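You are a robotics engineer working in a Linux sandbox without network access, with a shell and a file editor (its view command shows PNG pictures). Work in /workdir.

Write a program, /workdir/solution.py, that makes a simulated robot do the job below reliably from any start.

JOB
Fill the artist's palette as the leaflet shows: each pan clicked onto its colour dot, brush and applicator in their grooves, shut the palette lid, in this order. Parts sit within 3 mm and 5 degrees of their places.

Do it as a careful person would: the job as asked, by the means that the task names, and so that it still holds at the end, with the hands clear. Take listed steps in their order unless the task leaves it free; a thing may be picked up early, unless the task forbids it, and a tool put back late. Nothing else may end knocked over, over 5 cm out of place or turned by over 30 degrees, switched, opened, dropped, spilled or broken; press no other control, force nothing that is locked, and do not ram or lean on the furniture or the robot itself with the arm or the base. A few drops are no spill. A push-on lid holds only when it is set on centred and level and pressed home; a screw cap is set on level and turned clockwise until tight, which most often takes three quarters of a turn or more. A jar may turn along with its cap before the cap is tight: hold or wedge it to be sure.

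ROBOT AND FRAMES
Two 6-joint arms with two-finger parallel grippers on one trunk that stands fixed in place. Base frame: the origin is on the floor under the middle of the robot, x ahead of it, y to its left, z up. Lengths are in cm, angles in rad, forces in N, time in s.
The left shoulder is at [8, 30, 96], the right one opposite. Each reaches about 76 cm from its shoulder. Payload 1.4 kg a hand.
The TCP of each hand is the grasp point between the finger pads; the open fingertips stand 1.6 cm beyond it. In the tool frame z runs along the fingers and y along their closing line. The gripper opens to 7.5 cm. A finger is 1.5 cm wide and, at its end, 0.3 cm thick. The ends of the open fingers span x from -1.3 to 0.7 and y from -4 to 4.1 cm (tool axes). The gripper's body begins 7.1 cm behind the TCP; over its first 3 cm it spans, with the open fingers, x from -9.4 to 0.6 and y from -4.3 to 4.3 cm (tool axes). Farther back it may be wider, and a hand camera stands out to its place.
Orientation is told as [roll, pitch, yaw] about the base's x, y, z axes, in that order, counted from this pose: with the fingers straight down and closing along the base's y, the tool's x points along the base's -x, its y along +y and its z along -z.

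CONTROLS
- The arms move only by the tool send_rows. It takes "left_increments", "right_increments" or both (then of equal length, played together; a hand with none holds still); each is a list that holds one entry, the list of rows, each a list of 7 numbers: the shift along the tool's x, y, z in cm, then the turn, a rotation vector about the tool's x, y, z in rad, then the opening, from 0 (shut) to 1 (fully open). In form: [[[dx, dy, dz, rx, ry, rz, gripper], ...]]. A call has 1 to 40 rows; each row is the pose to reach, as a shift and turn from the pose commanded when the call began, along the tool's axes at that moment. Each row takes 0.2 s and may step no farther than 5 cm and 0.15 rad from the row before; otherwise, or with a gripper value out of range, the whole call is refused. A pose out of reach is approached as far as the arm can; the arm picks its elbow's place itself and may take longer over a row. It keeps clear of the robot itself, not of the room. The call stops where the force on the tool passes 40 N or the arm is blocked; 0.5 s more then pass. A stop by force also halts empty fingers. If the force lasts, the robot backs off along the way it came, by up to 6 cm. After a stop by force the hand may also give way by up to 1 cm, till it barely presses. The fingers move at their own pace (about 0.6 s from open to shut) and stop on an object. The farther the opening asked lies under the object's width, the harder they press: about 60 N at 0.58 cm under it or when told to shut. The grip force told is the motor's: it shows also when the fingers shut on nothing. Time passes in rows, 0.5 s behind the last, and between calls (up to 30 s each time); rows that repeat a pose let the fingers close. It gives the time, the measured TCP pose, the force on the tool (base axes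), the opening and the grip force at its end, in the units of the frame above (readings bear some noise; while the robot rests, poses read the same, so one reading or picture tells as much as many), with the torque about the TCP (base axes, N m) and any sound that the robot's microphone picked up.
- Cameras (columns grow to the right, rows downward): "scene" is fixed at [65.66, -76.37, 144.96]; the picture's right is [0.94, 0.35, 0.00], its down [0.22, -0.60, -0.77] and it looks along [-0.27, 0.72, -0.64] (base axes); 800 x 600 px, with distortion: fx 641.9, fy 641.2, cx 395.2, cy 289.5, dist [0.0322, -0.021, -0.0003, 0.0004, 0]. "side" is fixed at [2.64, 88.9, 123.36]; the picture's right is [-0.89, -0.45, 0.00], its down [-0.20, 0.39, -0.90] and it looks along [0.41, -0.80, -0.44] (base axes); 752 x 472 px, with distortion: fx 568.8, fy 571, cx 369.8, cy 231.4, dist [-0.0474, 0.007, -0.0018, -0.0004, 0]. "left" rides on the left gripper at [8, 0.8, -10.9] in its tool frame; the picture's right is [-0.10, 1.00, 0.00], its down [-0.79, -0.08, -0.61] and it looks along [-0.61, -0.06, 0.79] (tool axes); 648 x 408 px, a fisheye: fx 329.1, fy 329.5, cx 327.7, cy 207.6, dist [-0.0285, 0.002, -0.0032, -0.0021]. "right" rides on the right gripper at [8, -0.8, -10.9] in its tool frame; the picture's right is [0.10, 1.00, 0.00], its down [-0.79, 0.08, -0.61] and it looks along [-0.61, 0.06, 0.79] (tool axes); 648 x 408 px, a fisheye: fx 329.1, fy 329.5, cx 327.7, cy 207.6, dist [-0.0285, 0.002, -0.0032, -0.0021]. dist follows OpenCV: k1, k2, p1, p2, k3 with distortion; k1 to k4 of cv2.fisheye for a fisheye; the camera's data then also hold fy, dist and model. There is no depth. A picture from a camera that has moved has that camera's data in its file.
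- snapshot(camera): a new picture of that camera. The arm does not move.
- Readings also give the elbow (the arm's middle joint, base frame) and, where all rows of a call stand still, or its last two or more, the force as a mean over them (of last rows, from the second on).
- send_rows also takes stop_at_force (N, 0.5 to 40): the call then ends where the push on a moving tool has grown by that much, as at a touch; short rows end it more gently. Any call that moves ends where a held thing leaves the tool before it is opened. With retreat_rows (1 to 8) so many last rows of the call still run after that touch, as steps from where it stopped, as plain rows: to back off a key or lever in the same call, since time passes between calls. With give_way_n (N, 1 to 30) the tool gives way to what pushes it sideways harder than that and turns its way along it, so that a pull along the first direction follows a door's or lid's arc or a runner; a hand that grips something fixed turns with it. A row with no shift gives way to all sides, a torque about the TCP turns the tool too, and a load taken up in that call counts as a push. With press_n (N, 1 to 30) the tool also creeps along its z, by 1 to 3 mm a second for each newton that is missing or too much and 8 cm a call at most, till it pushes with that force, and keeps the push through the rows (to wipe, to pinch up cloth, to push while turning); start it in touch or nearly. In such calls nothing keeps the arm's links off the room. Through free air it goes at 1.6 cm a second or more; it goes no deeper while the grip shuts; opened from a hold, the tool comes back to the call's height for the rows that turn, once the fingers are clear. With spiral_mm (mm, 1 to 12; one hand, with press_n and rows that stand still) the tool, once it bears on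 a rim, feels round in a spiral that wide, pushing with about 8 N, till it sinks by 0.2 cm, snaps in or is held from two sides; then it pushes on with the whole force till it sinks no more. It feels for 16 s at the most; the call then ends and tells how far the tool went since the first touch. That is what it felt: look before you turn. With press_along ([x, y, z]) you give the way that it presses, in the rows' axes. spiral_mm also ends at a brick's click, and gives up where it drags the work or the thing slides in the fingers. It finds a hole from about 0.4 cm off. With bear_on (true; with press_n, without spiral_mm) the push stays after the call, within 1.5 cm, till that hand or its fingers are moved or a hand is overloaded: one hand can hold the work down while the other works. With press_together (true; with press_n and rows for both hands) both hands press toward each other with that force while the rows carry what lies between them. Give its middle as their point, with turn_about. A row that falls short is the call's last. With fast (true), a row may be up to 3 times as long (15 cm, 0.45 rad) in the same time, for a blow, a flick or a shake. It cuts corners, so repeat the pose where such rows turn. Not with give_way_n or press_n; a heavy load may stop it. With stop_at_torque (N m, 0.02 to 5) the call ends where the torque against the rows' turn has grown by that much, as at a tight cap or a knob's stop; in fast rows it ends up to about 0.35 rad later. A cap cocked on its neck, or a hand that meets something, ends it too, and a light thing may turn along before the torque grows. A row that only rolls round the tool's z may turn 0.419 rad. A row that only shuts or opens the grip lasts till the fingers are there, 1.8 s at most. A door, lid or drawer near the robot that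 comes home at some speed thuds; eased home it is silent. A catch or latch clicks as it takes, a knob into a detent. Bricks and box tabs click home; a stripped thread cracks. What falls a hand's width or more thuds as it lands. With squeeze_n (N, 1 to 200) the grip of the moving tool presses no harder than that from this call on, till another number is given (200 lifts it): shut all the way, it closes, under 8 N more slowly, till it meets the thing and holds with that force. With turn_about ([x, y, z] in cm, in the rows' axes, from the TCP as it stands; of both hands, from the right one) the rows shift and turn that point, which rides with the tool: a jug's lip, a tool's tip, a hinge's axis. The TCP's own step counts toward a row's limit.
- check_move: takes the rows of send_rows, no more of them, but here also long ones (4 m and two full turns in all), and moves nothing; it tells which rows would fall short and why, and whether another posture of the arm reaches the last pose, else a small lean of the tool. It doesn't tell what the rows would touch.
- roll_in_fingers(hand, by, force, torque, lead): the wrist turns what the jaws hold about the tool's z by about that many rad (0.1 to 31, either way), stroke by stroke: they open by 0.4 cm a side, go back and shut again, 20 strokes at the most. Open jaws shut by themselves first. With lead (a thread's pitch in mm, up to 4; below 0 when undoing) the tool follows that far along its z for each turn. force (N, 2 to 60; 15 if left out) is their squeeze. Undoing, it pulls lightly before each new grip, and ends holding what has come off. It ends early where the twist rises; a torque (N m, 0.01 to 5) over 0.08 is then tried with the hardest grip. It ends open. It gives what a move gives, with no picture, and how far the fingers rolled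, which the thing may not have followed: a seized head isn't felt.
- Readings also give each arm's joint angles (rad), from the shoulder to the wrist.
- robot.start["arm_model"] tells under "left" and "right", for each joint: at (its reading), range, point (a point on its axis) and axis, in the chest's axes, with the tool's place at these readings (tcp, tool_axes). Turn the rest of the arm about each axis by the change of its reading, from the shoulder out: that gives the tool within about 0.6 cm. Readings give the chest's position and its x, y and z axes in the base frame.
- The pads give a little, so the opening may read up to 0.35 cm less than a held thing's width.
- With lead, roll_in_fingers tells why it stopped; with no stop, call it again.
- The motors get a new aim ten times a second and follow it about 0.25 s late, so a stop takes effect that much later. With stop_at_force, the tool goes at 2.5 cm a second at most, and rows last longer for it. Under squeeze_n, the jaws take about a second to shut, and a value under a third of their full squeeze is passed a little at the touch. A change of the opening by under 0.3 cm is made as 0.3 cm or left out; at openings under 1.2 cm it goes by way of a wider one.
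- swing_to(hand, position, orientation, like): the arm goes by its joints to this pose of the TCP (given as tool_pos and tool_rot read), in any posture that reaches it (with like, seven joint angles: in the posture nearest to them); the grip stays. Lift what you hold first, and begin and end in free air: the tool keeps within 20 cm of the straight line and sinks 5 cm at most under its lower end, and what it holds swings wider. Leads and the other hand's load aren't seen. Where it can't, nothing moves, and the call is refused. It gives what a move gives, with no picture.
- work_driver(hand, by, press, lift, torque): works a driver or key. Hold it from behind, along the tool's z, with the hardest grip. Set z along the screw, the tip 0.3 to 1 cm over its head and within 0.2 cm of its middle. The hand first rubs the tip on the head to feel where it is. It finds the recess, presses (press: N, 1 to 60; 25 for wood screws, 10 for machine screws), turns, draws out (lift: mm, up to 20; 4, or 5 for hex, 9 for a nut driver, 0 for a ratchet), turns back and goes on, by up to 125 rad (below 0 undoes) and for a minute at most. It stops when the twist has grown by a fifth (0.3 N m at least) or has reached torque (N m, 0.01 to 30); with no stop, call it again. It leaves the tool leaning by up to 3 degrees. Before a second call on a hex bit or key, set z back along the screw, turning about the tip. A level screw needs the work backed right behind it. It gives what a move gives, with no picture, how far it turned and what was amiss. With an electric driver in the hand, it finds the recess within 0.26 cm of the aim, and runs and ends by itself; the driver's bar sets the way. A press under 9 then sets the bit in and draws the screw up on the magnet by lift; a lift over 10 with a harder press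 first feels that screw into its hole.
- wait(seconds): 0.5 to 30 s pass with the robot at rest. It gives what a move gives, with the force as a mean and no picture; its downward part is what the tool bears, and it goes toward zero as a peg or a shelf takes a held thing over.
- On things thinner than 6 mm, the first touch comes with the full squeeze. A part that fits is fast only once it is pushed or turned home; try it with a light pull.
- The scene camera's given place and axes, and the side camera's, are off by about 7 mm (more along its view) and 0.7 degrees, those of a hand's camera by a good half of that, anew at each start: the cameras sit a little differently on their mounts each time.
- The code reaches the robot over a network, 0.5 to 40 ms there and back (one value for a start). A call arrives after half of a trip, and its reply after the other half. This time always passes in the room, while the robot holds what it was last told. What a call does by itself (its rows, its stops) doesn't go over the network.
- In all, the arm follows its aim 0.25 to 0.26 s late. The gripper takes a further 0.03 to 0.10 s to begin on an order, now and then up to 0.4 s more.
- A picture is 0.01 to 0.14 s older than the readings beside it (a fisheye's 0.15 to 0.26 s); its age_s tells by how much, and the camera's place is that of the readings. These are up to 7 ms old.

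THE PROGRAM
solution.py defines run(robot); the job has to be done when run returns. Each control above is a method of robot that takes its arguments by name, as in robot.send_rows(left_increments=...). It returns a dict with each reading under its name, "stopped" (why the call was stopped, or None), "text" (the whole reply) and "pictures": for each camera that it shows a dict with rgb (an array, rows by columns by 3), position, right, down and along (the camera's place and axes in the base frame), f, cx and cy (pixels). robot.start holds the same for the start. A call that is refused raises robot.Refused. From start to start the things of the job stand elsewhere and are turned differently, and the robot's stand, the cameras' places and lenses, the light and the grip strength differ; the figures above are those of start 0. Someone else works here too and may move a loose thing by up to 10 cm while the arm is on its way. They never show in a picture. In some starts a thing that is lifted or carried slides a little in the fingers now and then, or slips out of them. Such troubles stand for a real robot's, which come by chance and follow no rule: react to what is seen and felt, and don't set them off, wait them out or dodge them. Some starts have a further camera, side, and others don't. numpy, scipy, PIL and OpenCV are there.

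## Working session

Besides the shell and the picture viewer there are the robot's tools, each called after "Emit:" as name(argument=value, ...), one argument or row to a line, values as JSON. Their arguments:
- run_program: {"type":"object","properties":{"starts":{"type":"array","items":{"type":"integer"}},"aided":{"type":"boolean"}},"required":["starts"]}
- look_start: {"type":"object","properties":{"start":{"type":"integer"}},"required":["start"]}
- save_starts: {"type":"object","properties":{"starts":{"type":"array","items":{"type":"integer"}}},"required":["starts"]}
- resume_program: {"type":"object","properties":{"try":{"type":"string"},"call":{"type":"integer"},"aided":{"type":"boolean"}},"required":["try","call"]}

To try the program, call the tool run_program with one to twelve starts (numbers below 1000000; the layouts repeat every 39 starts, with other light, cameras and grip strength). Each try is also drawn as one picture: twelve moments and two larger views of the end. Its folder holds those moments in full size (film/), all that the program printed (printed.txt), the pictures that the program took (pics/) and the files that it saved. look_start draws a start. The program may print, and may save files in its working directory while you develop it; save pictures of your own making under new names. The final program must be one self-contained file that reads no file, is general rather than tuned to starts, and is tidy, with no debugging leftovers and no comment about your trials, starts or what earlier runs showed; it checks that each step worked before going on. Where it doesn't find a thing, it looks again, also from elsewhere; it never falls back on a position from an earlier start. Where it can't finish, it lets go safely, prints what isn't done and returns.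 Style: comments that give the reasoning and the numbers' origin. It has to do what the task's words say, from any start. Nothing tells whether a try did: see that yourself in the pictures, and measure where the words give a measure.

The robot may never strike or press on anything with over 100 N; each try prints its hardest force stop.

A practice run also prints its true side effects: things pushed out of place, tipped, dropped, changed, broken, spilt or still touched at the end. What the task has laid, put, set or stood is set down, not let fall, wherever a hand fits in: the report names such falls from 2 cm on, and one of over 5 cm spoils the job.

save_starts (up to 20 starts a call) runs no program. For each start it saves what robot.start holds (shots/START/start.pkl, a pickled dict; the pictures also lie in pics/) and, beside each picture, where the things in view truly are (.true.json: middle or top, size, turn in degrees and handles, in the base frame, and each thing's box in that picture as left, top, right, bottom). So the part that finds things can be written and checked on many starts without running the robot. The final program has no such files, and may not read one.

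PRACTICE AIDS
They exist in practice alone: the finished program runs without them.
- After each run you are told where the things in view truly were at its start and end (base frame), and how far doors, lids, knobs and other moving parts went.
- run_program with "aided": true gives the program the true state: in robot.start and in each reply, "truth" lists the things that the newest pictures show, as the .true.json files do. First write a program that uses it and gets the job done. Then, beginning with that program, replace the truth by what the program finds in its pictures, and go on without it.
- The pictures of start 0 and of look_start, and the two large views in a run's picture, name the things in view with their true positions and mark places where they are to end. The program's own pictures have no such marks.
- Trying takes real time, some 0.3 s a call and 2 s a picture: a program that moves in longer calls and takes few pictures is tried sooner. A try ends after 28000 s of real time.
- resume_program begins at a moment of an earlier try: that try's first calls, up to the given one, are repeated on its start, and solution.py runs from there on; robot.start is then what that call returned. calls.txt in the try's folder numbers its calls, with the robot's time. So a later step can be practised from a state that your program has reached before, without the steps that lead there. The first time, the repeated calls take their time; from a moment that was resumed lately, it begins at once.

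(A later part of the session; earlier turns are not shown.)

```bash
cd /workdir; ls; wc -l w/src/*.py; cat w/build.py; cat w/src/a_core.py
```

```text
pics
runs
shots
solution.py
start0
w
  242 w/src/a_core.py
  329 w/src/b_vision.py
  223 w/src/c_detect.py
  222 w/src/d_arm.py
  380 w/src/e_plan.py
  499 w/src/f_job.py
   15 w/src/z_run.py
 1910 total
"""build.py dev [extra.py] | final"""
import sys,glob,re
src=''.join(open(f).read().rstrip('\n')+'\n\n\n' for f in sorted(glob.glob('/workdir/w/src/[a-z]_*.py'))).rstrip('\n')+'\n'
if sys.argv[1]=='dev':
    src+='\n\n'+open('/workdir/w/devlib.py').read()+''.join('\n'+open(f).read() for f in sys.argv[2:])+'\n_run = run\ndef run(robot): _run(DevRobot(robot))\n'
else:
    src=''.join(l for l in src.splitlines(True) if not l.rstrip().endswith('#dev'))
    assert 'dev' not in re.sub(r'deviation','',src)
compile(src,'solution.py','exec'); open('/workdir/solution.py','w').write(src); print(len(src.splitlines()),'lines')
"""Fill the artist's palette as its leaflet shows, then shut the lid.

The wells leave 0.6 mm of room round a pan, while the fingertips lie up to 2 cm
from where the joints say. So each arm is first calibrated against the palette
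with its own camera, and every part is then steered over its well in pictures
that show both. A pan snaps audibly only in its own well: that is the check.

Lengths are in cm, angles in rad. Places are in the palette's frame: the origin
is the middle of the pink well on the top face, x points from the grooves to the
hinge, y to the left, z up. Sizes of the things and of the hand were measured in
the cameras' pictures unless another source is named.
"""
from copy import copy
from dataclasses import dataclass

import cv2
import numpy as np
from scipy.optimize import least_squares, linear_sum_assignment
from scipy.spatial.transform import Rotation

UP = np.array([0.0, 0.0, 1.0])


class Setback(Exception):
    """A step did not work; the message says what was seen or felt."""


# ------------------------------------------------------------------ the things

TABLE_Z = -1.4
TABLE = (-24.0, 36.0, -65.0, 42.5)      # x from, x to, y from, y to
PLATE = (-10.55, 7.05, -22.3, 2.73)     # the palette's white top face
FIXTURE = (-11.8, 7.5, -23.8, 4.2)      # the dark nest that holds the palette
WELL_DEPTH = 0.5
ON_PALETTE_Z = -0.25                    # a stray part lies on the face, in a well, or askew between
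DOT_RADIUS, DOT_Z = 0.62, -0.455
HINGE = np.array([7.3, np.mean(PLATE[2:]), 0.1])                # its middle
LID_LENGTH, LID_WIDTH, LID_THICKNESS = 17.85, PLATE[3] - PLATE[2], 1.1
CLASP = np.array([-18.35, 0, 1.0])      # the gold tab's middle, from the hinge, with the lid shut
LID_OPEN = np.radians(130)              # where the open lid rests on its stop
LID_STAYS = np.radians([100, 85, 73, 65])       # the hinge's friction holds it from 55 to 120 degrees
LEAFLET_LEAN = np.radians(30)


@dataclass(frozen=True)
class Shape:
    """A footprint: a rectangle, or a disc. Its x runs along the length."""
    length: float
    width: float
    round: bool = False
    shift: float = 0.0                  # of its middle along x

    def distance(self, xy):
        """Signed distance of points, given in the shape's axes, from its edge."""
        x, y = xy[..., 0] - self.shift, xy[..., 1]
        if self.round:
            return np.hypot(x, y) - self.width / 2
        dx, dy = np.abs(x) - self.length / 2, np.abs(y) - self.width / 2
        outside = np.hypot(np.maximum(dx, 0), np.maximum(dy, 0))
        return outside + np.minimum(np.maximum(dx, dy), 0)

    def outline(self, spacing=0.3, grow=0.0):
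        """Points along the edge and their outward normals, both with z = 0."""
        a, b = self.length / 2 + grow, self.width / 2 + grow
        if self.round:
            t = np.linspace(0, 2 * np.pi, max(8, int(2 * np.pi * b / spacing)), endpoint=False)
            normals = np.stack([np.cos(t), np.sin(t), 0 * t], 1)
            return normals * b, normals
        points, normals = [], []
        for (nx, ny), out, half in (((1, 0), a, b), ((-1, 0), a, b), ((0, 1), b, a), ((0, -1), b, a)):
            count = max(3, int(2 * half / spacing))
            for t in np.linspace(-half, half, count + 2)[1:-1]:
                points.append((self.shift + nx * out - ny * t, ny * out + nx * t, 0))
                normals.append((nx, ny, 0))
        return np.array(points, float), np.array(normals, float)


@dataclass(frozen=True)
class Kind:
    body: Shape
    height: float
    face: Shape                         # the evenly coloured area that is tracked
    well: Shape
    gloss: float                        # by how much (log) the lamps may brighten the face
    band: tuple = ()                    # a stick's most vivid stretch: from, to, and its colour change

    @property
    def pan(self):
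        """Pans have a metal rim, a colour dot and a snap; the two sticks just lie in their grooves."""
        return not self.band

    @property
    def lever(self):
        """How far an error in yaw moves its ends, per rad."""
        return 0.0 if self.body.round else self.body.length / 2


EYE_SHADOW = Kind(Shape(2.6, 2.6, True), 1.1, Shape(2.4, 2.4, True), Shape(2.72, 2.72, True), 0.04)
BLUSHER = Kind(Shape(4.8, 2.7), 1.1, Shape(4.6, 2.5), Shape(4.92, 2.82), 0.04)
BRUSH = Kind(Shape(13.0, 1.2), 1.2, Shape(8.6, 1.2, shift=-2.2), Shape(13.3, 1.36), 0.6,
             band=(2.08, 4.38, (0.5, 0.5, -1)))                   # the gold ferrule
APPLICATOR = Kind(Shape(7.0, 1.1), 0.95, Shape(4.0, 0.9), Shape(7.3, 1.26), 0.2,
                  band=(-2.0, 2.0, (1, -1, 0)))                 # the pink handle

# The leaflet's order, each with its well's middle and its colour as red, green
# and blue over those of the grey table, which cancels light and colour cast.
LEAFLET = [
    ("cream pan", EYE_SHADOW, (4.2, 0.0), (1.35, 1.23, 1.06)),
    ("beige pan", EYE_SHADOW, (4.2, -4.2), (1.18, 0.93, 0.71)),
    ("orange pan", EYE_SHADOW, (4.2, -8.4), (1.16, 0.64, 0.35)),
    ("brown pan", EYE_SHADOW, (4.2, -12.6), (0.61, 0.43, 0.35)),
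    ("pink pan", EYE_SHADOW, (0.0, 0.0), (1.31, 0.87, 0.97)),
    ("red pan", EYE_SHADOW, (0.0, -4.2), (0.97, 0.35, 0.37)),
    ("purple pan", EYE_SHADOW, (0.0, -8.4), (0.65, 0.44, 0.72)),
    ("black pan", EYE_SHADOW, (0.0, -12.6), (0.33, 0.32, 0.31)),
    ("yellow pan", EYE_SHADOW, (-4.2, 0.0), (1.31, 1.09, 0.42)),
    ("green pan", EYE_SHADOW, (-4.2, -4.2), (0.52, 0.72, 0.40)),
    ("teal pan", EYE_SHADOW, (-4.2, -8.4), (0.34, 0.78, 0.76)),
    ("blue pan", EYE_SHADOW, (-4.2, -12.6), (0.38, 0.48, 0.84)),
    ("pink blusher", BLUSHER, (4.2, -18.5), (1.39, 0.91, 0.97)),
    ("orange blusher", BLUSHER, (0.0, -18.5), (1.28, 0.78, 0.55)),
    ("brown blusher", BLUSHER, (-4.2, -18.5), (0.92, 0.59, 0.43)),
    ("brush", BRUSH, (-8.19, -5.3), (0.32, 0.30, 0.30)),
    ("applicator", APPLICATOR, (-8.19, -17.5), (1.02, 0.52, 0.68)),
]
STICK_ROUNDING = 0.3
HOME_YAW = -np.pi / 2                   # long parts lie along y, the brush's head to the right


class Part:
    """One thing of the job. A place is x, y, the z of its underside, and yaw."""

    def __init__(self, name, kind, well, colour):
        self.name, self.kind, self.colour = name, kind, np.array(colour)
        self.home = np.array([*well, -WELL_DEPTH, HOME_YAW])
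        self.place = None               # where it was last seen
        self.done = False


# -------------------------------------------------------------------- geometry

def rot(axis, angle):
    """Rotation matrices about x (0), y (1) or z (2), for any array of angles."""
    angle = np.asarray(angle, float)
    i, j = (axis + 1) % 3, (axis + 2) % 3
    m = np.zeros(angle.shape + (3, 3))
    m[..., axis, axis] = 1
    m[..., i, i] = m[..., j, j] = np.cos(angle)
    m[..., j, i], m[..., i, j] = np.sin(angle), -np.sin(angle)
    return m


def turn_matrix(vector):
    return Rotation.from_rotvec(vector).as_matrix()


def turn_vector(matrix):
    return Rotation.from_matrix(matrix).as_rotvec()


def unit(v):
    return v / (np.linalg.norm(v, axis=-1, keepdims=True) + 1e-12)


def wrap(angle, period=2 * np.pi):
    return (angle + period / 2) % period - period / 2


def put(points, place, height=0.0):
    """Points given in a part's axes, when the part lies at this place."""
    return points @ rot(2, place[3]).T + place[:3] + height * UP


def distance_to(shape, place, points):
    """Signed distance, seen from above, of points from a footprint at a place."""
    return shape.distance((points[..., :2] - place[:2]) @ rot(2, place[3])[:2, :2])


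def within(area, points, grow=0.0):
    x, y = points[..., 0], points[..., 1]
    return (x > area[0] - grow) & (x < area[1] + grow) & (y > area[2] - grow) & (y < area[3] + grow)


# The links, from robot.start["arm_model"]: a base joint about z, three joints
# that pitch in one plane, then a joint across the hand and the roll about it.
BASES = {"left": np.array([6.0, 30.0, 96.0]), "right": np.array([6.0, -30.0, 96.0])}
SHOULDER, UPPER_ARM, FOREARM, FOREARM_BEND, WRIST_LINK = 2.0, 26.4, 25.22, 0.24, 7.4
WRIST = np.array([-4.4, 0.0, -16.63])   # where the last two axes cross, in tool axes
# The elbow's own stop is nearer to straight, but the arm trails its command
# by centimetres once that joint is under 0.55 rad.
JOINT_LOW = np.array([-2.5, -1.5, 0.55, -1.536, -1.536, -2.059])
JOINT_HIGH = np.array([2.5, 2.05, 3.05, 1.536, 1.536, 2.059])
FINGERS_DOWN = np.diag([-1.0, 1.0, -1.0])


def link_pitches(q):
    """Angles from the vertical of the upper arm, the forearm and the wrist link."""
    return q[..., 1], q[..., 1] + q[..., 2] - FOREARM_BEND, q[..., 1] + q[..., 2] + q[..., 3]


def forward(q):
    """The TCP's place from the arm's base, and the tool's axes, for joint angles."""
    a, b, c = link_pitches(q)
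    out = SHOULDER + UPPER_ARM * np.sin(a) + FOREARM * np.sin(b) + WRIST_LINK * np.sin(c)
    up = UPPER_ARM * np.cos(a) + FOREARM * np.cos(b) + WRIST_LINK * np.cos(c)
    axes = rot(2, q[..., 0]) @ rot(1, c) @ rot(0, q[..., 4]) @ rot(2, q[..., 5])
    wrist = np.stack([out * np.cos(q[..., 0]), out * np.sin(q[..., 0]), up], -1)
    return wrist - axes @ WRIST, axes


def inverse(tcp, axes):
    """Joint angles, elbow up. Beyond reach the elbow comes out under its limit."""
    wrist = tcp + axes @ WRIST
    heading = np.arctan2(wrist[..., 1], wrist[..., 0])
    m = rot(2, -heading) @ axes
    pitch = np.arctan2(m[..., 0, 2], m[..., 2, 2]) % (2 * np.pi)
    across = -np.arcsin(np.clip(m[..., 1, 2], -1, 1))
    roll = np.arctan2(m[..., 1, 0], m[..., 1, 1])
    out = np.hypot(wrist[..., 0], wrist[..., 1]) - SHOULDER - WRIST_LINK * np.sin(pitch)
    up = wrist[..., 2] - WRIST_LINK * np.cos(pitch)
    cosine = (out ** 2 + up ** 2 - UPPER_ARM ** 2 - FOREARM ** 2) / (2 * UPPER_ARM * FOREARM)
    bend = np.arccos(np.clip(cosine, -1, 1))
    shoulder = np.arctan2(out, up) - np.arctan2(FOREARM * np.sin(bend), UPPER_ARM + FOREARM * np.cos(bend))
    elbow = bend + FOREARM_BEND
    return np.stack([heading, shoulder, elbow, pitch - shoulder - elbow, across, roll], -1)


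# A finger's cross sections from the tip back: z, x of its slanted edge, thickness.
# Its straight edge, on the camera's side, lies at x = 0.65 and ends in a corner at x = 0.5.
TIP_CORNER = 0.5
FINGER = np.array([(1.6, -0.5, 0.3), (-1.2, -3.6, 1.0), (-2.9, -5.5, 1.8), (-5.0, -9.6, 2.7), (-6.5, -9.6, 2.9)])
RAIL = np.array([(x, y, z) for x in (-9.4, 0.6) for y in (-4.8, 4.8) for z in (-6.5, -9.0)])


def finger_pieces(opening):
    """Corners of convex pieces that make up the two fingers, in tool axes."""
    rings = [[(0.65, 0, z), (0.65, thick, z), (x, 0.3, z), (x, 0, z)] for z, x, thick in FINGER]
    rings[0][:2] = [(TIP_CORNER, 0, 1.6), (TIP_CORNER, 0.3, 1.6)]
    pieces = np.array([a + b for a, b in zip(rings, rings[1:])]) + [0, opening / 2, 0]
    return np.concatenate([pieces, pieces * [1, -1, 1]])
```

```bash
cd /workdir; cat w/src/e_plan.py
```

```text
# -------------------------------------------------------------------- planning

TRAVEL_Z = 2.5      # fingertips over the palette; what slips out from there falls under 3.5 cm
TIP_HEIGHT = 0.5    # over a part's underside, so that it enters its well while still held
BEAM = (-30, -44, 0), (16, 44, 87)      # corners, in the base frame, of what carries the arms
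CAGE = 5.5          # the opening with which the fingers straddle the lid's edge
RAKE_GAP = 0.8      # between the finger and the part as it comes down behind it
TILTS = np.radians(np.arange(-21, 52, 3))


def hand_spheres(opening):
    """Middles (tool axes) and radii of spheres that cover the hand, with a margin."""
    spheres = []
    for z in (1.6, 0.9, 0.0, -1.2, -2.9, -4.0, -5.0):
        slant, thick = (np.interp(-z, -FINGER[:, 0], FINGER[:, i]) for i in (1, 2))
        radius = min(0.6, 0.08 + 0.2 * (1.6 - z))
        edge = TIP_CORNER if z == 1.6 else 0.65
        for x, y in ((slant, 0.3), ((slant + edge) / 2, thick / 2), (edge, thick)):
            spheres += [(x, side * (opening / 2 + y), z, radius) for side in (-1, 1)]
    spheres += [(x, y, -7.7, 1.8) for x in (-8.4, -5.8, -3.0, -0.4) for y in (-3.7, -1.2, 1.2, 3.7)]    # rail
    spheres += [(-4.4, 0, z, 3.7) for z in (-11.5, -14.0, -16.6)]                                      # motors
    spheres += [(1.5, 0, -12.0, 2.4), (5.0, 0, -12.0, 2.4), (8.8, -0.8, -12.0, 2.3), (8.8, 0.8, -12.0, 2.3)]
    return np.array(spheres)[:, :3], np.array(spheres)[:, 3]


def box(low, high, origin=0.0, axes=np.eye(3)):
    """A box between two corners, which are given in these axes from this origin."""
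    low, high = np.array(low, float), np.array(high, float)
    return origin + axes @ (low + high) / 2, axes, (high - low) / 2


def box_distance(points, middle, axes, half):
    d = np.abs((points - middle) @ axes) - half
    return np.linalg.norm(np.maximum(d, 0), axis=-1) + np.minimum(d.max(-1), 0)


def guard_room(side, q):
    """Room to the beam as the robot reckons it, which stops any row that leaves none.

    It goes by the readings, takes the fingers as open, and the rail's ends as 1.2 cm wider.
    """
    tcp, axes = forward(q)
    near = tcp[:, 0] < 26
    middles, radii = hand_spheres(FULL_OPENING)
    points = BASES[side] + tcp[near, None] + middles @ axes[near].transpose(0, 2, 1)
    room = np.full(len(q), np.inf)
    room[near] = (box_distance(points, *box(*BEAM)) - radii - 1.2 * (middles[:, 0] < -8)).min(-1) - 0.2
    return room


def lid_box(angle):
    return box((-LID_LENGTH, -LID_WIDTH / 2, 0), (0, LID_WIDTH / 2, LID_THICKNESS), HINGE, rot(1, angle))


def leaflet_box(foot, edge):
    """The leaflet, from the x of its foot and the y of its right edge; it may stand turned by 3 degrees."""
    return box((-0.3, 0, 0), (12, 44, 31), np.array([foot, edge, TABLE_Z]), rot(2, 0.04) @ rot(1, LEAFLET_LEAN))


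def hidden_by(obstacle, eye, points):
    middle, axes, half = obstacle
    start, rays = (eye - middle) @ axes, (points - eye) @ axes + 1e-9
    ends = np.stack([(-half - start) / rays, (half - start) / rays])
    return ends.min(0).max(-1) < np.minimum(ends.max(0).min(-1), 1)


class Room:
    """What the arms must keep clear of, and ways round it."""

    def __init__(self, origin, parts):
        self.parts = parts
        self.lid = LID_OPEN
        self.random = np.random.default_rng(0)
        self.leaflet = leaflet_box(12, -10)             # room for it to spare, until it is located
        self.whim = 0.0                                 # after setbacks, chance has a say in which grip is best
        self.beam = box(*BEAM, -origin)
        self.boxes = [self.beam, box((FIXTURE[0], FIXTURE[2], -9), (FIXTURE[1], FIXTURE[3], 0)),
                      box((-40, TABLE[3], -9), (50, 90, 12))]               # things on the next table
        self.boxes += [box((-5, -5, -10), (6, 5, 7), base - origin) for base in BASES.values()]

    def with_lid(self, angle):
        """The same room as it would be with the lid at this angle."""
        room = copy(self)
        room.lid = angle
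        return room

    def hides(self, eye, points):
        return hidden_by(self.leaflet, eye, points) | hidden_by(self.beam, eye, points)

    def clearance(self, arm, poses, opening, skip=None):
        """How far the arm stays from everything at each pose; -9 where it can't take the pose."""
        q = arm.model.joints(poses)
        reached = np.all((q > JOINT_LOW + 0.02) & (q < JOINT_HIGH - 0.04), -1)
        result = np.full(reached.shape, -9.0)
        if not reached.any():
            return result
        guarded = guard_room(arm.side, q[reached])
        q, poses = q[reached] + arm.model.x[:6], poses[reached]
        middles, radii = hand_spheres(opening)
        middles = np.concatenate([middles, arm.load, [WRIST]]) - TIP
        points = poses[:, None, :3] + middles @ pose_axes(poses).transpose(0, 2, 1)
        # The wrist link and the forearm's front half, back from the wrist.
        _, forearm, link = (np.stack([np.sin(p) * np.cos(q[:, 0]), np.sin(p) * np.sin(q[:, 0]), np.cos(p)], -1)
                            for p in link_pitches(q))
        links = [points[:, -1] - a * link - b * forearm for a, b in ((3.7, 0), (7.4, 0), (7.4, 4), (7.4, 8), (7.4, 12))]
        points = np.concatenate([points[:, :-1], np.stack(links, 1)], 1)
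        radii = np.r_[radii, np.zeros(len(arm.load)), [4.0] * len(links)]
        distance = points[..., 2] - TABLE_Z
        for obstacle in self.boxes + [self.leaflet, lid_box(self.lid)]:
            distance = np.minimum(distance, box_distance(points, *obstacle))
        low = points[..., 2] - radii < 3
        for part in self.parts:
            if part.place is not None and part is not skip:
                beside = distance_to(part.kind.body, part.place, points[low])
                over = points[low][:, 2] - part.place[2] - part.kind.height
                gap = np.hypot(np.maximum(beside, 0), np.maximum(over, 0)) + np.minimum(np.maximum(beside, over), 0)
                distance[low] = np.minimum(distance[low], gap)
        result[reached] = np.minimum((distance - radii).min(-1), guarded)
        return result

    def facing(self, arm, poses):
        """The same poses, with their angles counted so that the wrist turns the short way."""
        offset = poses[..., :2] - arm.model.stand()[0][:2]
        heading = np.arctan2(offset[..., 1], offset[..., 0])
        poses = np.array(poses)
        poses[..., 3] = heading + wrap(poses[..., 3] - heading)
        poses[..., 5] = poses[..., 3] - heading - wrap(poses[..., 3] - poses[..., 5] - heading)
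        return poses

    def way(self, arm, goal, margin=0.9):
        """Rows of poses from the arm's pose to a goal: straight, else by two random trees that meet."""
        ends = np.array([arm.pose, goal])

        def room(poses):
            # A new calibration or a stop may leave the arm's own pose just outside its limits.
            return np.maximum(self.clearance(arm, poses, arm.opening), np.where(span(ends[0], poses) < 3, -0.5, -9))

        end_room = np.maximum(room(ends), -0.5) - 0.15

        def free(a, b):
            poses = line(a, b, 1.2)
            needed = np.minimum(margin, np.min(end_room + 0.1 * span(poses[:, None], ends), 1))
            return np.all(room(poses) >= needed)

        path = list(ends) if free(*ends) else self.grow_trees(arm, ends, free)
        rows = []
        while len(path) > 1:
            ahead = next(i for i in range(len(path) - 1, 0, -1) if i == 1 or free(path[0], path[i]))
            # The arm trails its command by a row and more, so it goes slowly where it is tight
            # and pauses at corners.
            poses = line(path[0], path[ahead], 0.5)
            progress = np.cumsum(0.5 / np.clip(1.2 + room(poses), 1.2, 3.0))
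            rows += [*poses[np.flatnonzero(np.diff(np.ceil(progress)))], poses[-1], poses[-1]]
            path = path[ahead:]
        return rows

    def grow_trees(self, arm, ends, free):
        trees = [[[end]] for end in ends]               # each node is the path from the root to it
        low, high = ends.min(0), ends.max(0)
        for count in range(3000):
            # Stay close at first, and low with a load.
            wider = np.array([1, 1, 0.05 if len(arm.load) else 0.6, 0.06, 0.02, 0]) * min(25, 5 + count / 20)
            wider[2] += max(0, count - 600) / 100
            target = self.random.uniform(low - wider * [1, 1, 0, 1, 1, 1], high + wider)
            for index in (count % 2, 1 - count % 2):
                node = min(trees[index], key=lambda path: span(path[-1], target))
                if index == count % 2:
                    target = line(node[-1], target, 12)[0]
                if not free(node[-1], target):
                    break
                trees[index].append(node + [target])
            else:
                return trees[0][-1] + trees[1][-1][-2::-1]
        raise Setback(f"the {arm.side} arm has no free way")

    def grips(self, arm, part, place, skew=0.0):
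        """Poses that hold a part at a place, and their costs, by tilt and by turn against the part."""
        kind = part.kind
        count = 24 if kind.body.round else 4 if kind.pan else 2
        turns = np.arange(count) * 2 * np.pi / count + skew
        poses = self.facing(arm, grip_pose(kind, place, turns, TILTS[:, None]))
        costs = np.full(poses.shape[:2], np.inf)
        at_home = place is part.home
        # Askew, the pads would jam on a blusher's short sides instead of turning it.
        for width in {kind.body.width} if skew else set(grip_width(kind, turns)):
            these = grip_width(kind, turns) == width
            # In its well a part is let go with the fingertips just over the plate.
            lifts = np.array([0.1 * at_home, 1.2, max(1.2, TRAVEL_Z - place[2] - TIP_HEIGHT)])[:, None, None]
            opening = width + 0.9 if at_home else open_for(width, skew)
            room = self.clearance(arm, raised(poses[:, these], lifts), opening, part)
            costs[:, these] = np.where(room.min(0) > 0, 0.6 / (0.5 + room[1:].min(0).clip(0, 1)), np.inf)
        costs[self.hides(arm.model.eyes(poses) + 2.2 * UP, place[:3] + [-1.5, 0, 1])] = np.inf
        # Tilt lowers the camera, whose flatter view then tells less about where things are.
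        costs += (TILTS[:, None] / (0.35 if at_home else 0.7)) ** 2 + 0.15 * arm.model.joints(poses)[..., 5] ** 2
        costs += self.whim * self.random.random(costs.shape)
        if kind.body.round:
            best = np.arange(len(TILTS))[:, None], costs.argmin(1)[:, None]
            return poses[best], costs[best]
        return poses, costs

    def picks(self, arms, part, place):
        """Each arm's grips on a part, and their skew; None if there are none.

        A long part whose sides face the wrong way is gripped askew, and turns as the pads close.
        """
        for skew in (0, 0.3, -0.3, 0.55, -0.55)[:1 if part.kind.body.round else 3 if part.kind.pan else 5]:
            grips = {arm: self.grips(arm, part, place, skew) for arm in arms}
            if any(np.isfinite(costs).any() for _, costs in grips.values()):
                return grips, skew

    def spots(self, part):
        """Free places on the table to set a part down, those near the palette first."""
        points = grid(np.add(TABLE, [5, -20, 5, -5]), TABLE_Z, 5.0).reshape(-1, 3)
        free = ~within(FIXTURE, points, part.kind.body.length / 2 + 2.5)
        for other in self.parts:
            if other.place is not None and other is not part:
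                free &= distance_to(other.kind.body, other.place, points) > part.kind.body.length / 2 + 3
        points = sorted(points[free], key=lambda p: np.linalg.norm(p - [-10, -10, 0]))[:30]
        yaws = [0] if part.kind.body.round else np.arange(8) * np.pi / 4
        return [np.r_[point, yaw] for point in points for yaw in yaws]

    def next_leg(self, arms, part):
        """The best next move toward a part's well: arm, pick pose, place, and the pose there.

        A part is set down with the tilt and turn that it was taken with. Where that
        does not suit its well, it goes to a spot from which it can be taken anew.
        """
        def best(starts, place):
            options = []
            for arm, (picks, pick_costs) in starts.items():
                poses, costs = homes[arm] if place is part.home else tables[arm]
                index = np.unravel_index(np.argmin(pick_costs + costs), costs.shape)
                options.append(((pick_costs + costs)[index], arm, picks[index], place, poses[index]))
            return min(options, key=lambda option: option[0])

        here, skew = self.picks(arms, part, part.place) or (None, 0)
        if here is None:
            return None
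        homes = {arm: self.with_lid(LID_OPEN).grips(arm, part, part.home) for arm in arms}
        cost, *leg = best(here, part.home)
        # If it may sit crooked in the fingers, or the lid is in the way, it goes to the table first.
        if skew or within(FIXTURE, part.place) or self.lid < LID_OPEN:
            cost = np.inf
        # A second leg is worth it only if it makes the work at the well clearly easier.
        detour = 1.5
        least = detour + 1 + sum(min(costs.min() for _, costs in t.values()) for t in (here, homes))
        for spot in self.spots(part):
            if cost <= least + 1:
                break
            tables = {arm: self.grips(arm, part, spot) for arm in arms}
            first, *first_leg = best(here, spot)
            if first + best(tables, part.home)[0] + detour < cost:
                cost, leg = first + best(tables, part.home)[0] + detour, first_leg
        return leg if np.isfinite(cost) else None

    def slides_free(self, part, places):
        """At which places a part would lie clear of the nest, the leaflet and the other parts."""
        points = places[..., None, :3] + put(part.kind.body.outline(0.8)[0], part.place * [0, 0, 0, 1])
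        room = np.minimum(box_distance(points, *self.leaflet), box_distance(points, *self.boxes[1]))
        for other in self.parts:
            if other.place is not None and other is not part:
                room = np.minimum(room, distance_to(other.kind.body, other.place, points))
        room = room.min(-1)
        return room >= np.minimum(0.5, room[..., :1] - 0.05)

    def rake(self, arms, part, margin, partway=False):
        """Arm and poses that push a part, with a shut finger's flat side, to where it can be gripped.

        The finger may come at any slant, which reaches farther and lower than a grip does.
        With partway, a push that only brings it nearer to the palette's side will do.
        """
        starts, ways = raking_poses(part, self.random.uniform([-2.1, 0, -2.4], [2.1, 1.25, 2.4], (30000, 3)))
        lengths = np.arange(7.0)[:, None]
        pushes = {}                     # the best for each arm, direction and length
        for arm in arms:
            fit = np.flatnonzero(self.clearance(arm, starts, 0) > 0)[:600]
            poses = starts[fit, None] + lengths * np.pad(ways[fit], ((0, 0), (0, 3)))[:, None]
            shifts = np.maximum(lengths - RAKE_GAP, 0) * ways[fit, None]
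            low, high = (self.clearance(arm, raised(poses, z), 0, part) for z in (0, 1.2))
            room = np.minimum.accumulate(np.where((low > 0) & self.slides_free(part, part.place[:3] + shifts),
                                                  high, -9), 1)
            worth = room.clip(0, 1) - poses[..., 4]
            for i, length in sorted(np.argwhere(room[:, 3:] > margin) + [0, 3], key=lambda at: worth[tuple(at)]):
                direction = round(np.arctan2(ways[fit[i], 1], ways[fit[i], 0]) / 0.3)
                pushes[arm, direction, length] = arm, self.facing(arm, poses[i, :length + 1]), shifts[i, length]
        for arm, poses, shift in sorted(pushes.values(), key=lambda push: len(push[1])):
            # It must be within reach also if it stays 1 cm behind.
            if all(self.picks(arms, part, part.place + np.r_[shift - short * unit(shift), 0]) for short in (1, 0)):
                return arm, poses

        def gain(push):
            side = np.array([4, FIXTURE[3] + 5] if push[0].side == "left" else [4, FIXTURE[2] - 5])
            return np.linalg.norm(part.place[:2] - side) - np.linalg.norm(part.place[:2] + push[2][:2] - side)

        push = max(pushes.values(), key=gain, default=None)
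        return push[:2] if partway and push and gain(push) > 1.2 else None

    def lid_stroke(self, arms, goal):
        """Arm, angle reached and poses that take the lid as far as can be toward an angle.

        The open fingers straddle its edge, so they lead it either way and bear it
        where it would fall. The hand keeps its direction all through a stroke.
        """
        angles = np.linspace(self.lid, goal, 2 + int(abs(goal - self.lid) / 0.06))
        count = 40000
        radius, y, yaw, tilt, roll = self.random.uniform([9, -60, -2.2, 0.2, -np.pi], [25, 40, 2.2, 1.7, np.pi],
                                                         (count, 5)).T
        # Spots that fall outside the lid are drawn in to lie just inside its edge.
        inset = self.random.uniform(1.2, 2.5, count)
        radius, y = np.minimum(radius, LID_LENGTH - inset), np.clip(y, PLATE[2] + inset, PLATE[3] - inset)
        radial, outward = -rot(1, angles)[..., 0], rot(1, angles)[..., 2]
        poses = np.zeros((count, len(angles), 6)) + np.stack([0 * y, y, 0 * y, yaw, tilt, roll], -1)[:, None]
        poses[..., :3] += HINGE * [1, 0, 1] + radius[:, None, None] * radial + LID_THICKNESS / 2 * outward
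        half = CAGE / 2 * pose_axes(poses[:, 0])[..., 1]
        inside = np.minimum(LID_LENGTH - radius[:, None] - np.abs(half @ radial.T),
                            (np.minimum(y - PLATE[2], PLATE[3] - y) - np.abs(half[:, 1]))[:, None])
        straddles = (inside > 0.8) & (np.abs(half @ outward.T) > LID_THICKNESS / 2 + 0.8)
        strokes = []
        for arm in arms:
            alive, least = np.arange(count), np.full(count, 1.0)
            for i, angle in enumerate(angles):
                alive = alive[straddles[alive, i]]
                room = self.with_lid(angle)
                least[alive] = np.minimum(least[alive], room.clearance(arm, poses[alive, i], CAGE))
                alive = alive[least[alive] > 0.3]
                drawn_back = room.clearance(arm, backed_off(poses[alive, i], 5), CAGE)
                if i == 0:
                    alive = alive[drawn_back > 0.8]
                elif (drawn_back > 0.5).any():
                    ends = alive[drawn_back > 0.5]
                    best = ends[np.argmax(least[ends] + 0.03 * radius[ends])]
                    strokes.append((i + 3 * least[best], arm, angles[i], self.facing(arm, poses[best, :i + 1])))
        if not strokes:
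            raise Setback("neither hand reaches the lid")
        return max(strokes, key=lambda stroke: stroke[0] + 2 * (stroke[2] == goal))[1:]


def backed_off(poses, distance):
    """Poses drawn back along the fingers."""
    return poses - distance * np.concatenate([pose_axes(poses)[..., 2], 0 * poses[..., 3:]], -1)


def raking_poses(part, angles):
    """Poses, for these hand angles, with the lower finger's flat side behind a part; and the ways they push."""
    poses = np.pad(angles, ((0, 0), (3, 0)))
    poses = poses[np.abs(pose_axes(poses)[:, 2, 1]) < 0.87]     # under 30 degrees it would ride over the part
    axes = pose_axes(poses)
    sides = -np.sign(axes[:, 2, 1])
    ways = unit(sides[:, None] * axes[..., 1] * [1, 1, 0])
    corners = np.array([finger_pieces(0)[0 if side > 0 else 4] for side in (1, -1)])[(sides < 0).astype(int)]
    corners = (corners - TIP) @ axes.transpose(0, 2, 1)
    tips, backs = corners[:, [1, 2]], corners[:, [5, 6]]
    # The lowest corner passes 3 mm over the table; the flat side meets the part just under its top.
    poses[:, 2] = TABLE_Z + 0.3 - tips[..., 2].min(1)
    rise = TABLE_Z + part.kind.height - 0.2 - poses[:, 2, None, None] - tips[..., 2:]
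    touch = np.mean(tips + np.clip(rise / (backs - tips)[..., 2:], 0, 1) * (backs - tips), 1)
    behind = np.max(-ways @ (put(part.kind.body.outline()[0], part.place) - part.place[:3]).T, 1) + RAKE_GAP
    poses[:, :2] = (part.place[:3] - behind[:, None] * ways - touch)[:, :2]
    return poses, ways


def open_for(width, skew):
    """The opening with which the fingers come down round a part: 8 mm of room a side."""
    return width + 1.6 + 2.7 * abs(skew)


def grip_width(kind, turn):
    return np.where(np.abs(np.sin(turn)) > 0.7, kind.body.length, kind.body.width)


def grip_pose(kind, place, turn, tilt):
    """The pose that holds a part near its centre of weight, with the lowest corner at TIP_HEIGHT."""
    yaw, tilt = np.broadcast_arrays(place[3] + turn, tilt)
    centre = put(np.array([-1.0 if kind is BRUSH else 0, 0, 0]), place)
    # Tilted, the fingertip's edge bears only near its lower corner.
    ahead = np.clip(tilt, -0.3, 0.3) * np.cos(tilt)
    z = centre[2] + TIP_HEIGHT + TIP_CORNER * np.abs(np.sin(tilt))
    return np.stack([centre[0] + ahead * np.cos(yaw), centre[1] + ahead * np.sin(yaw), z, yaw, tilt, 0 * z], -1)
```

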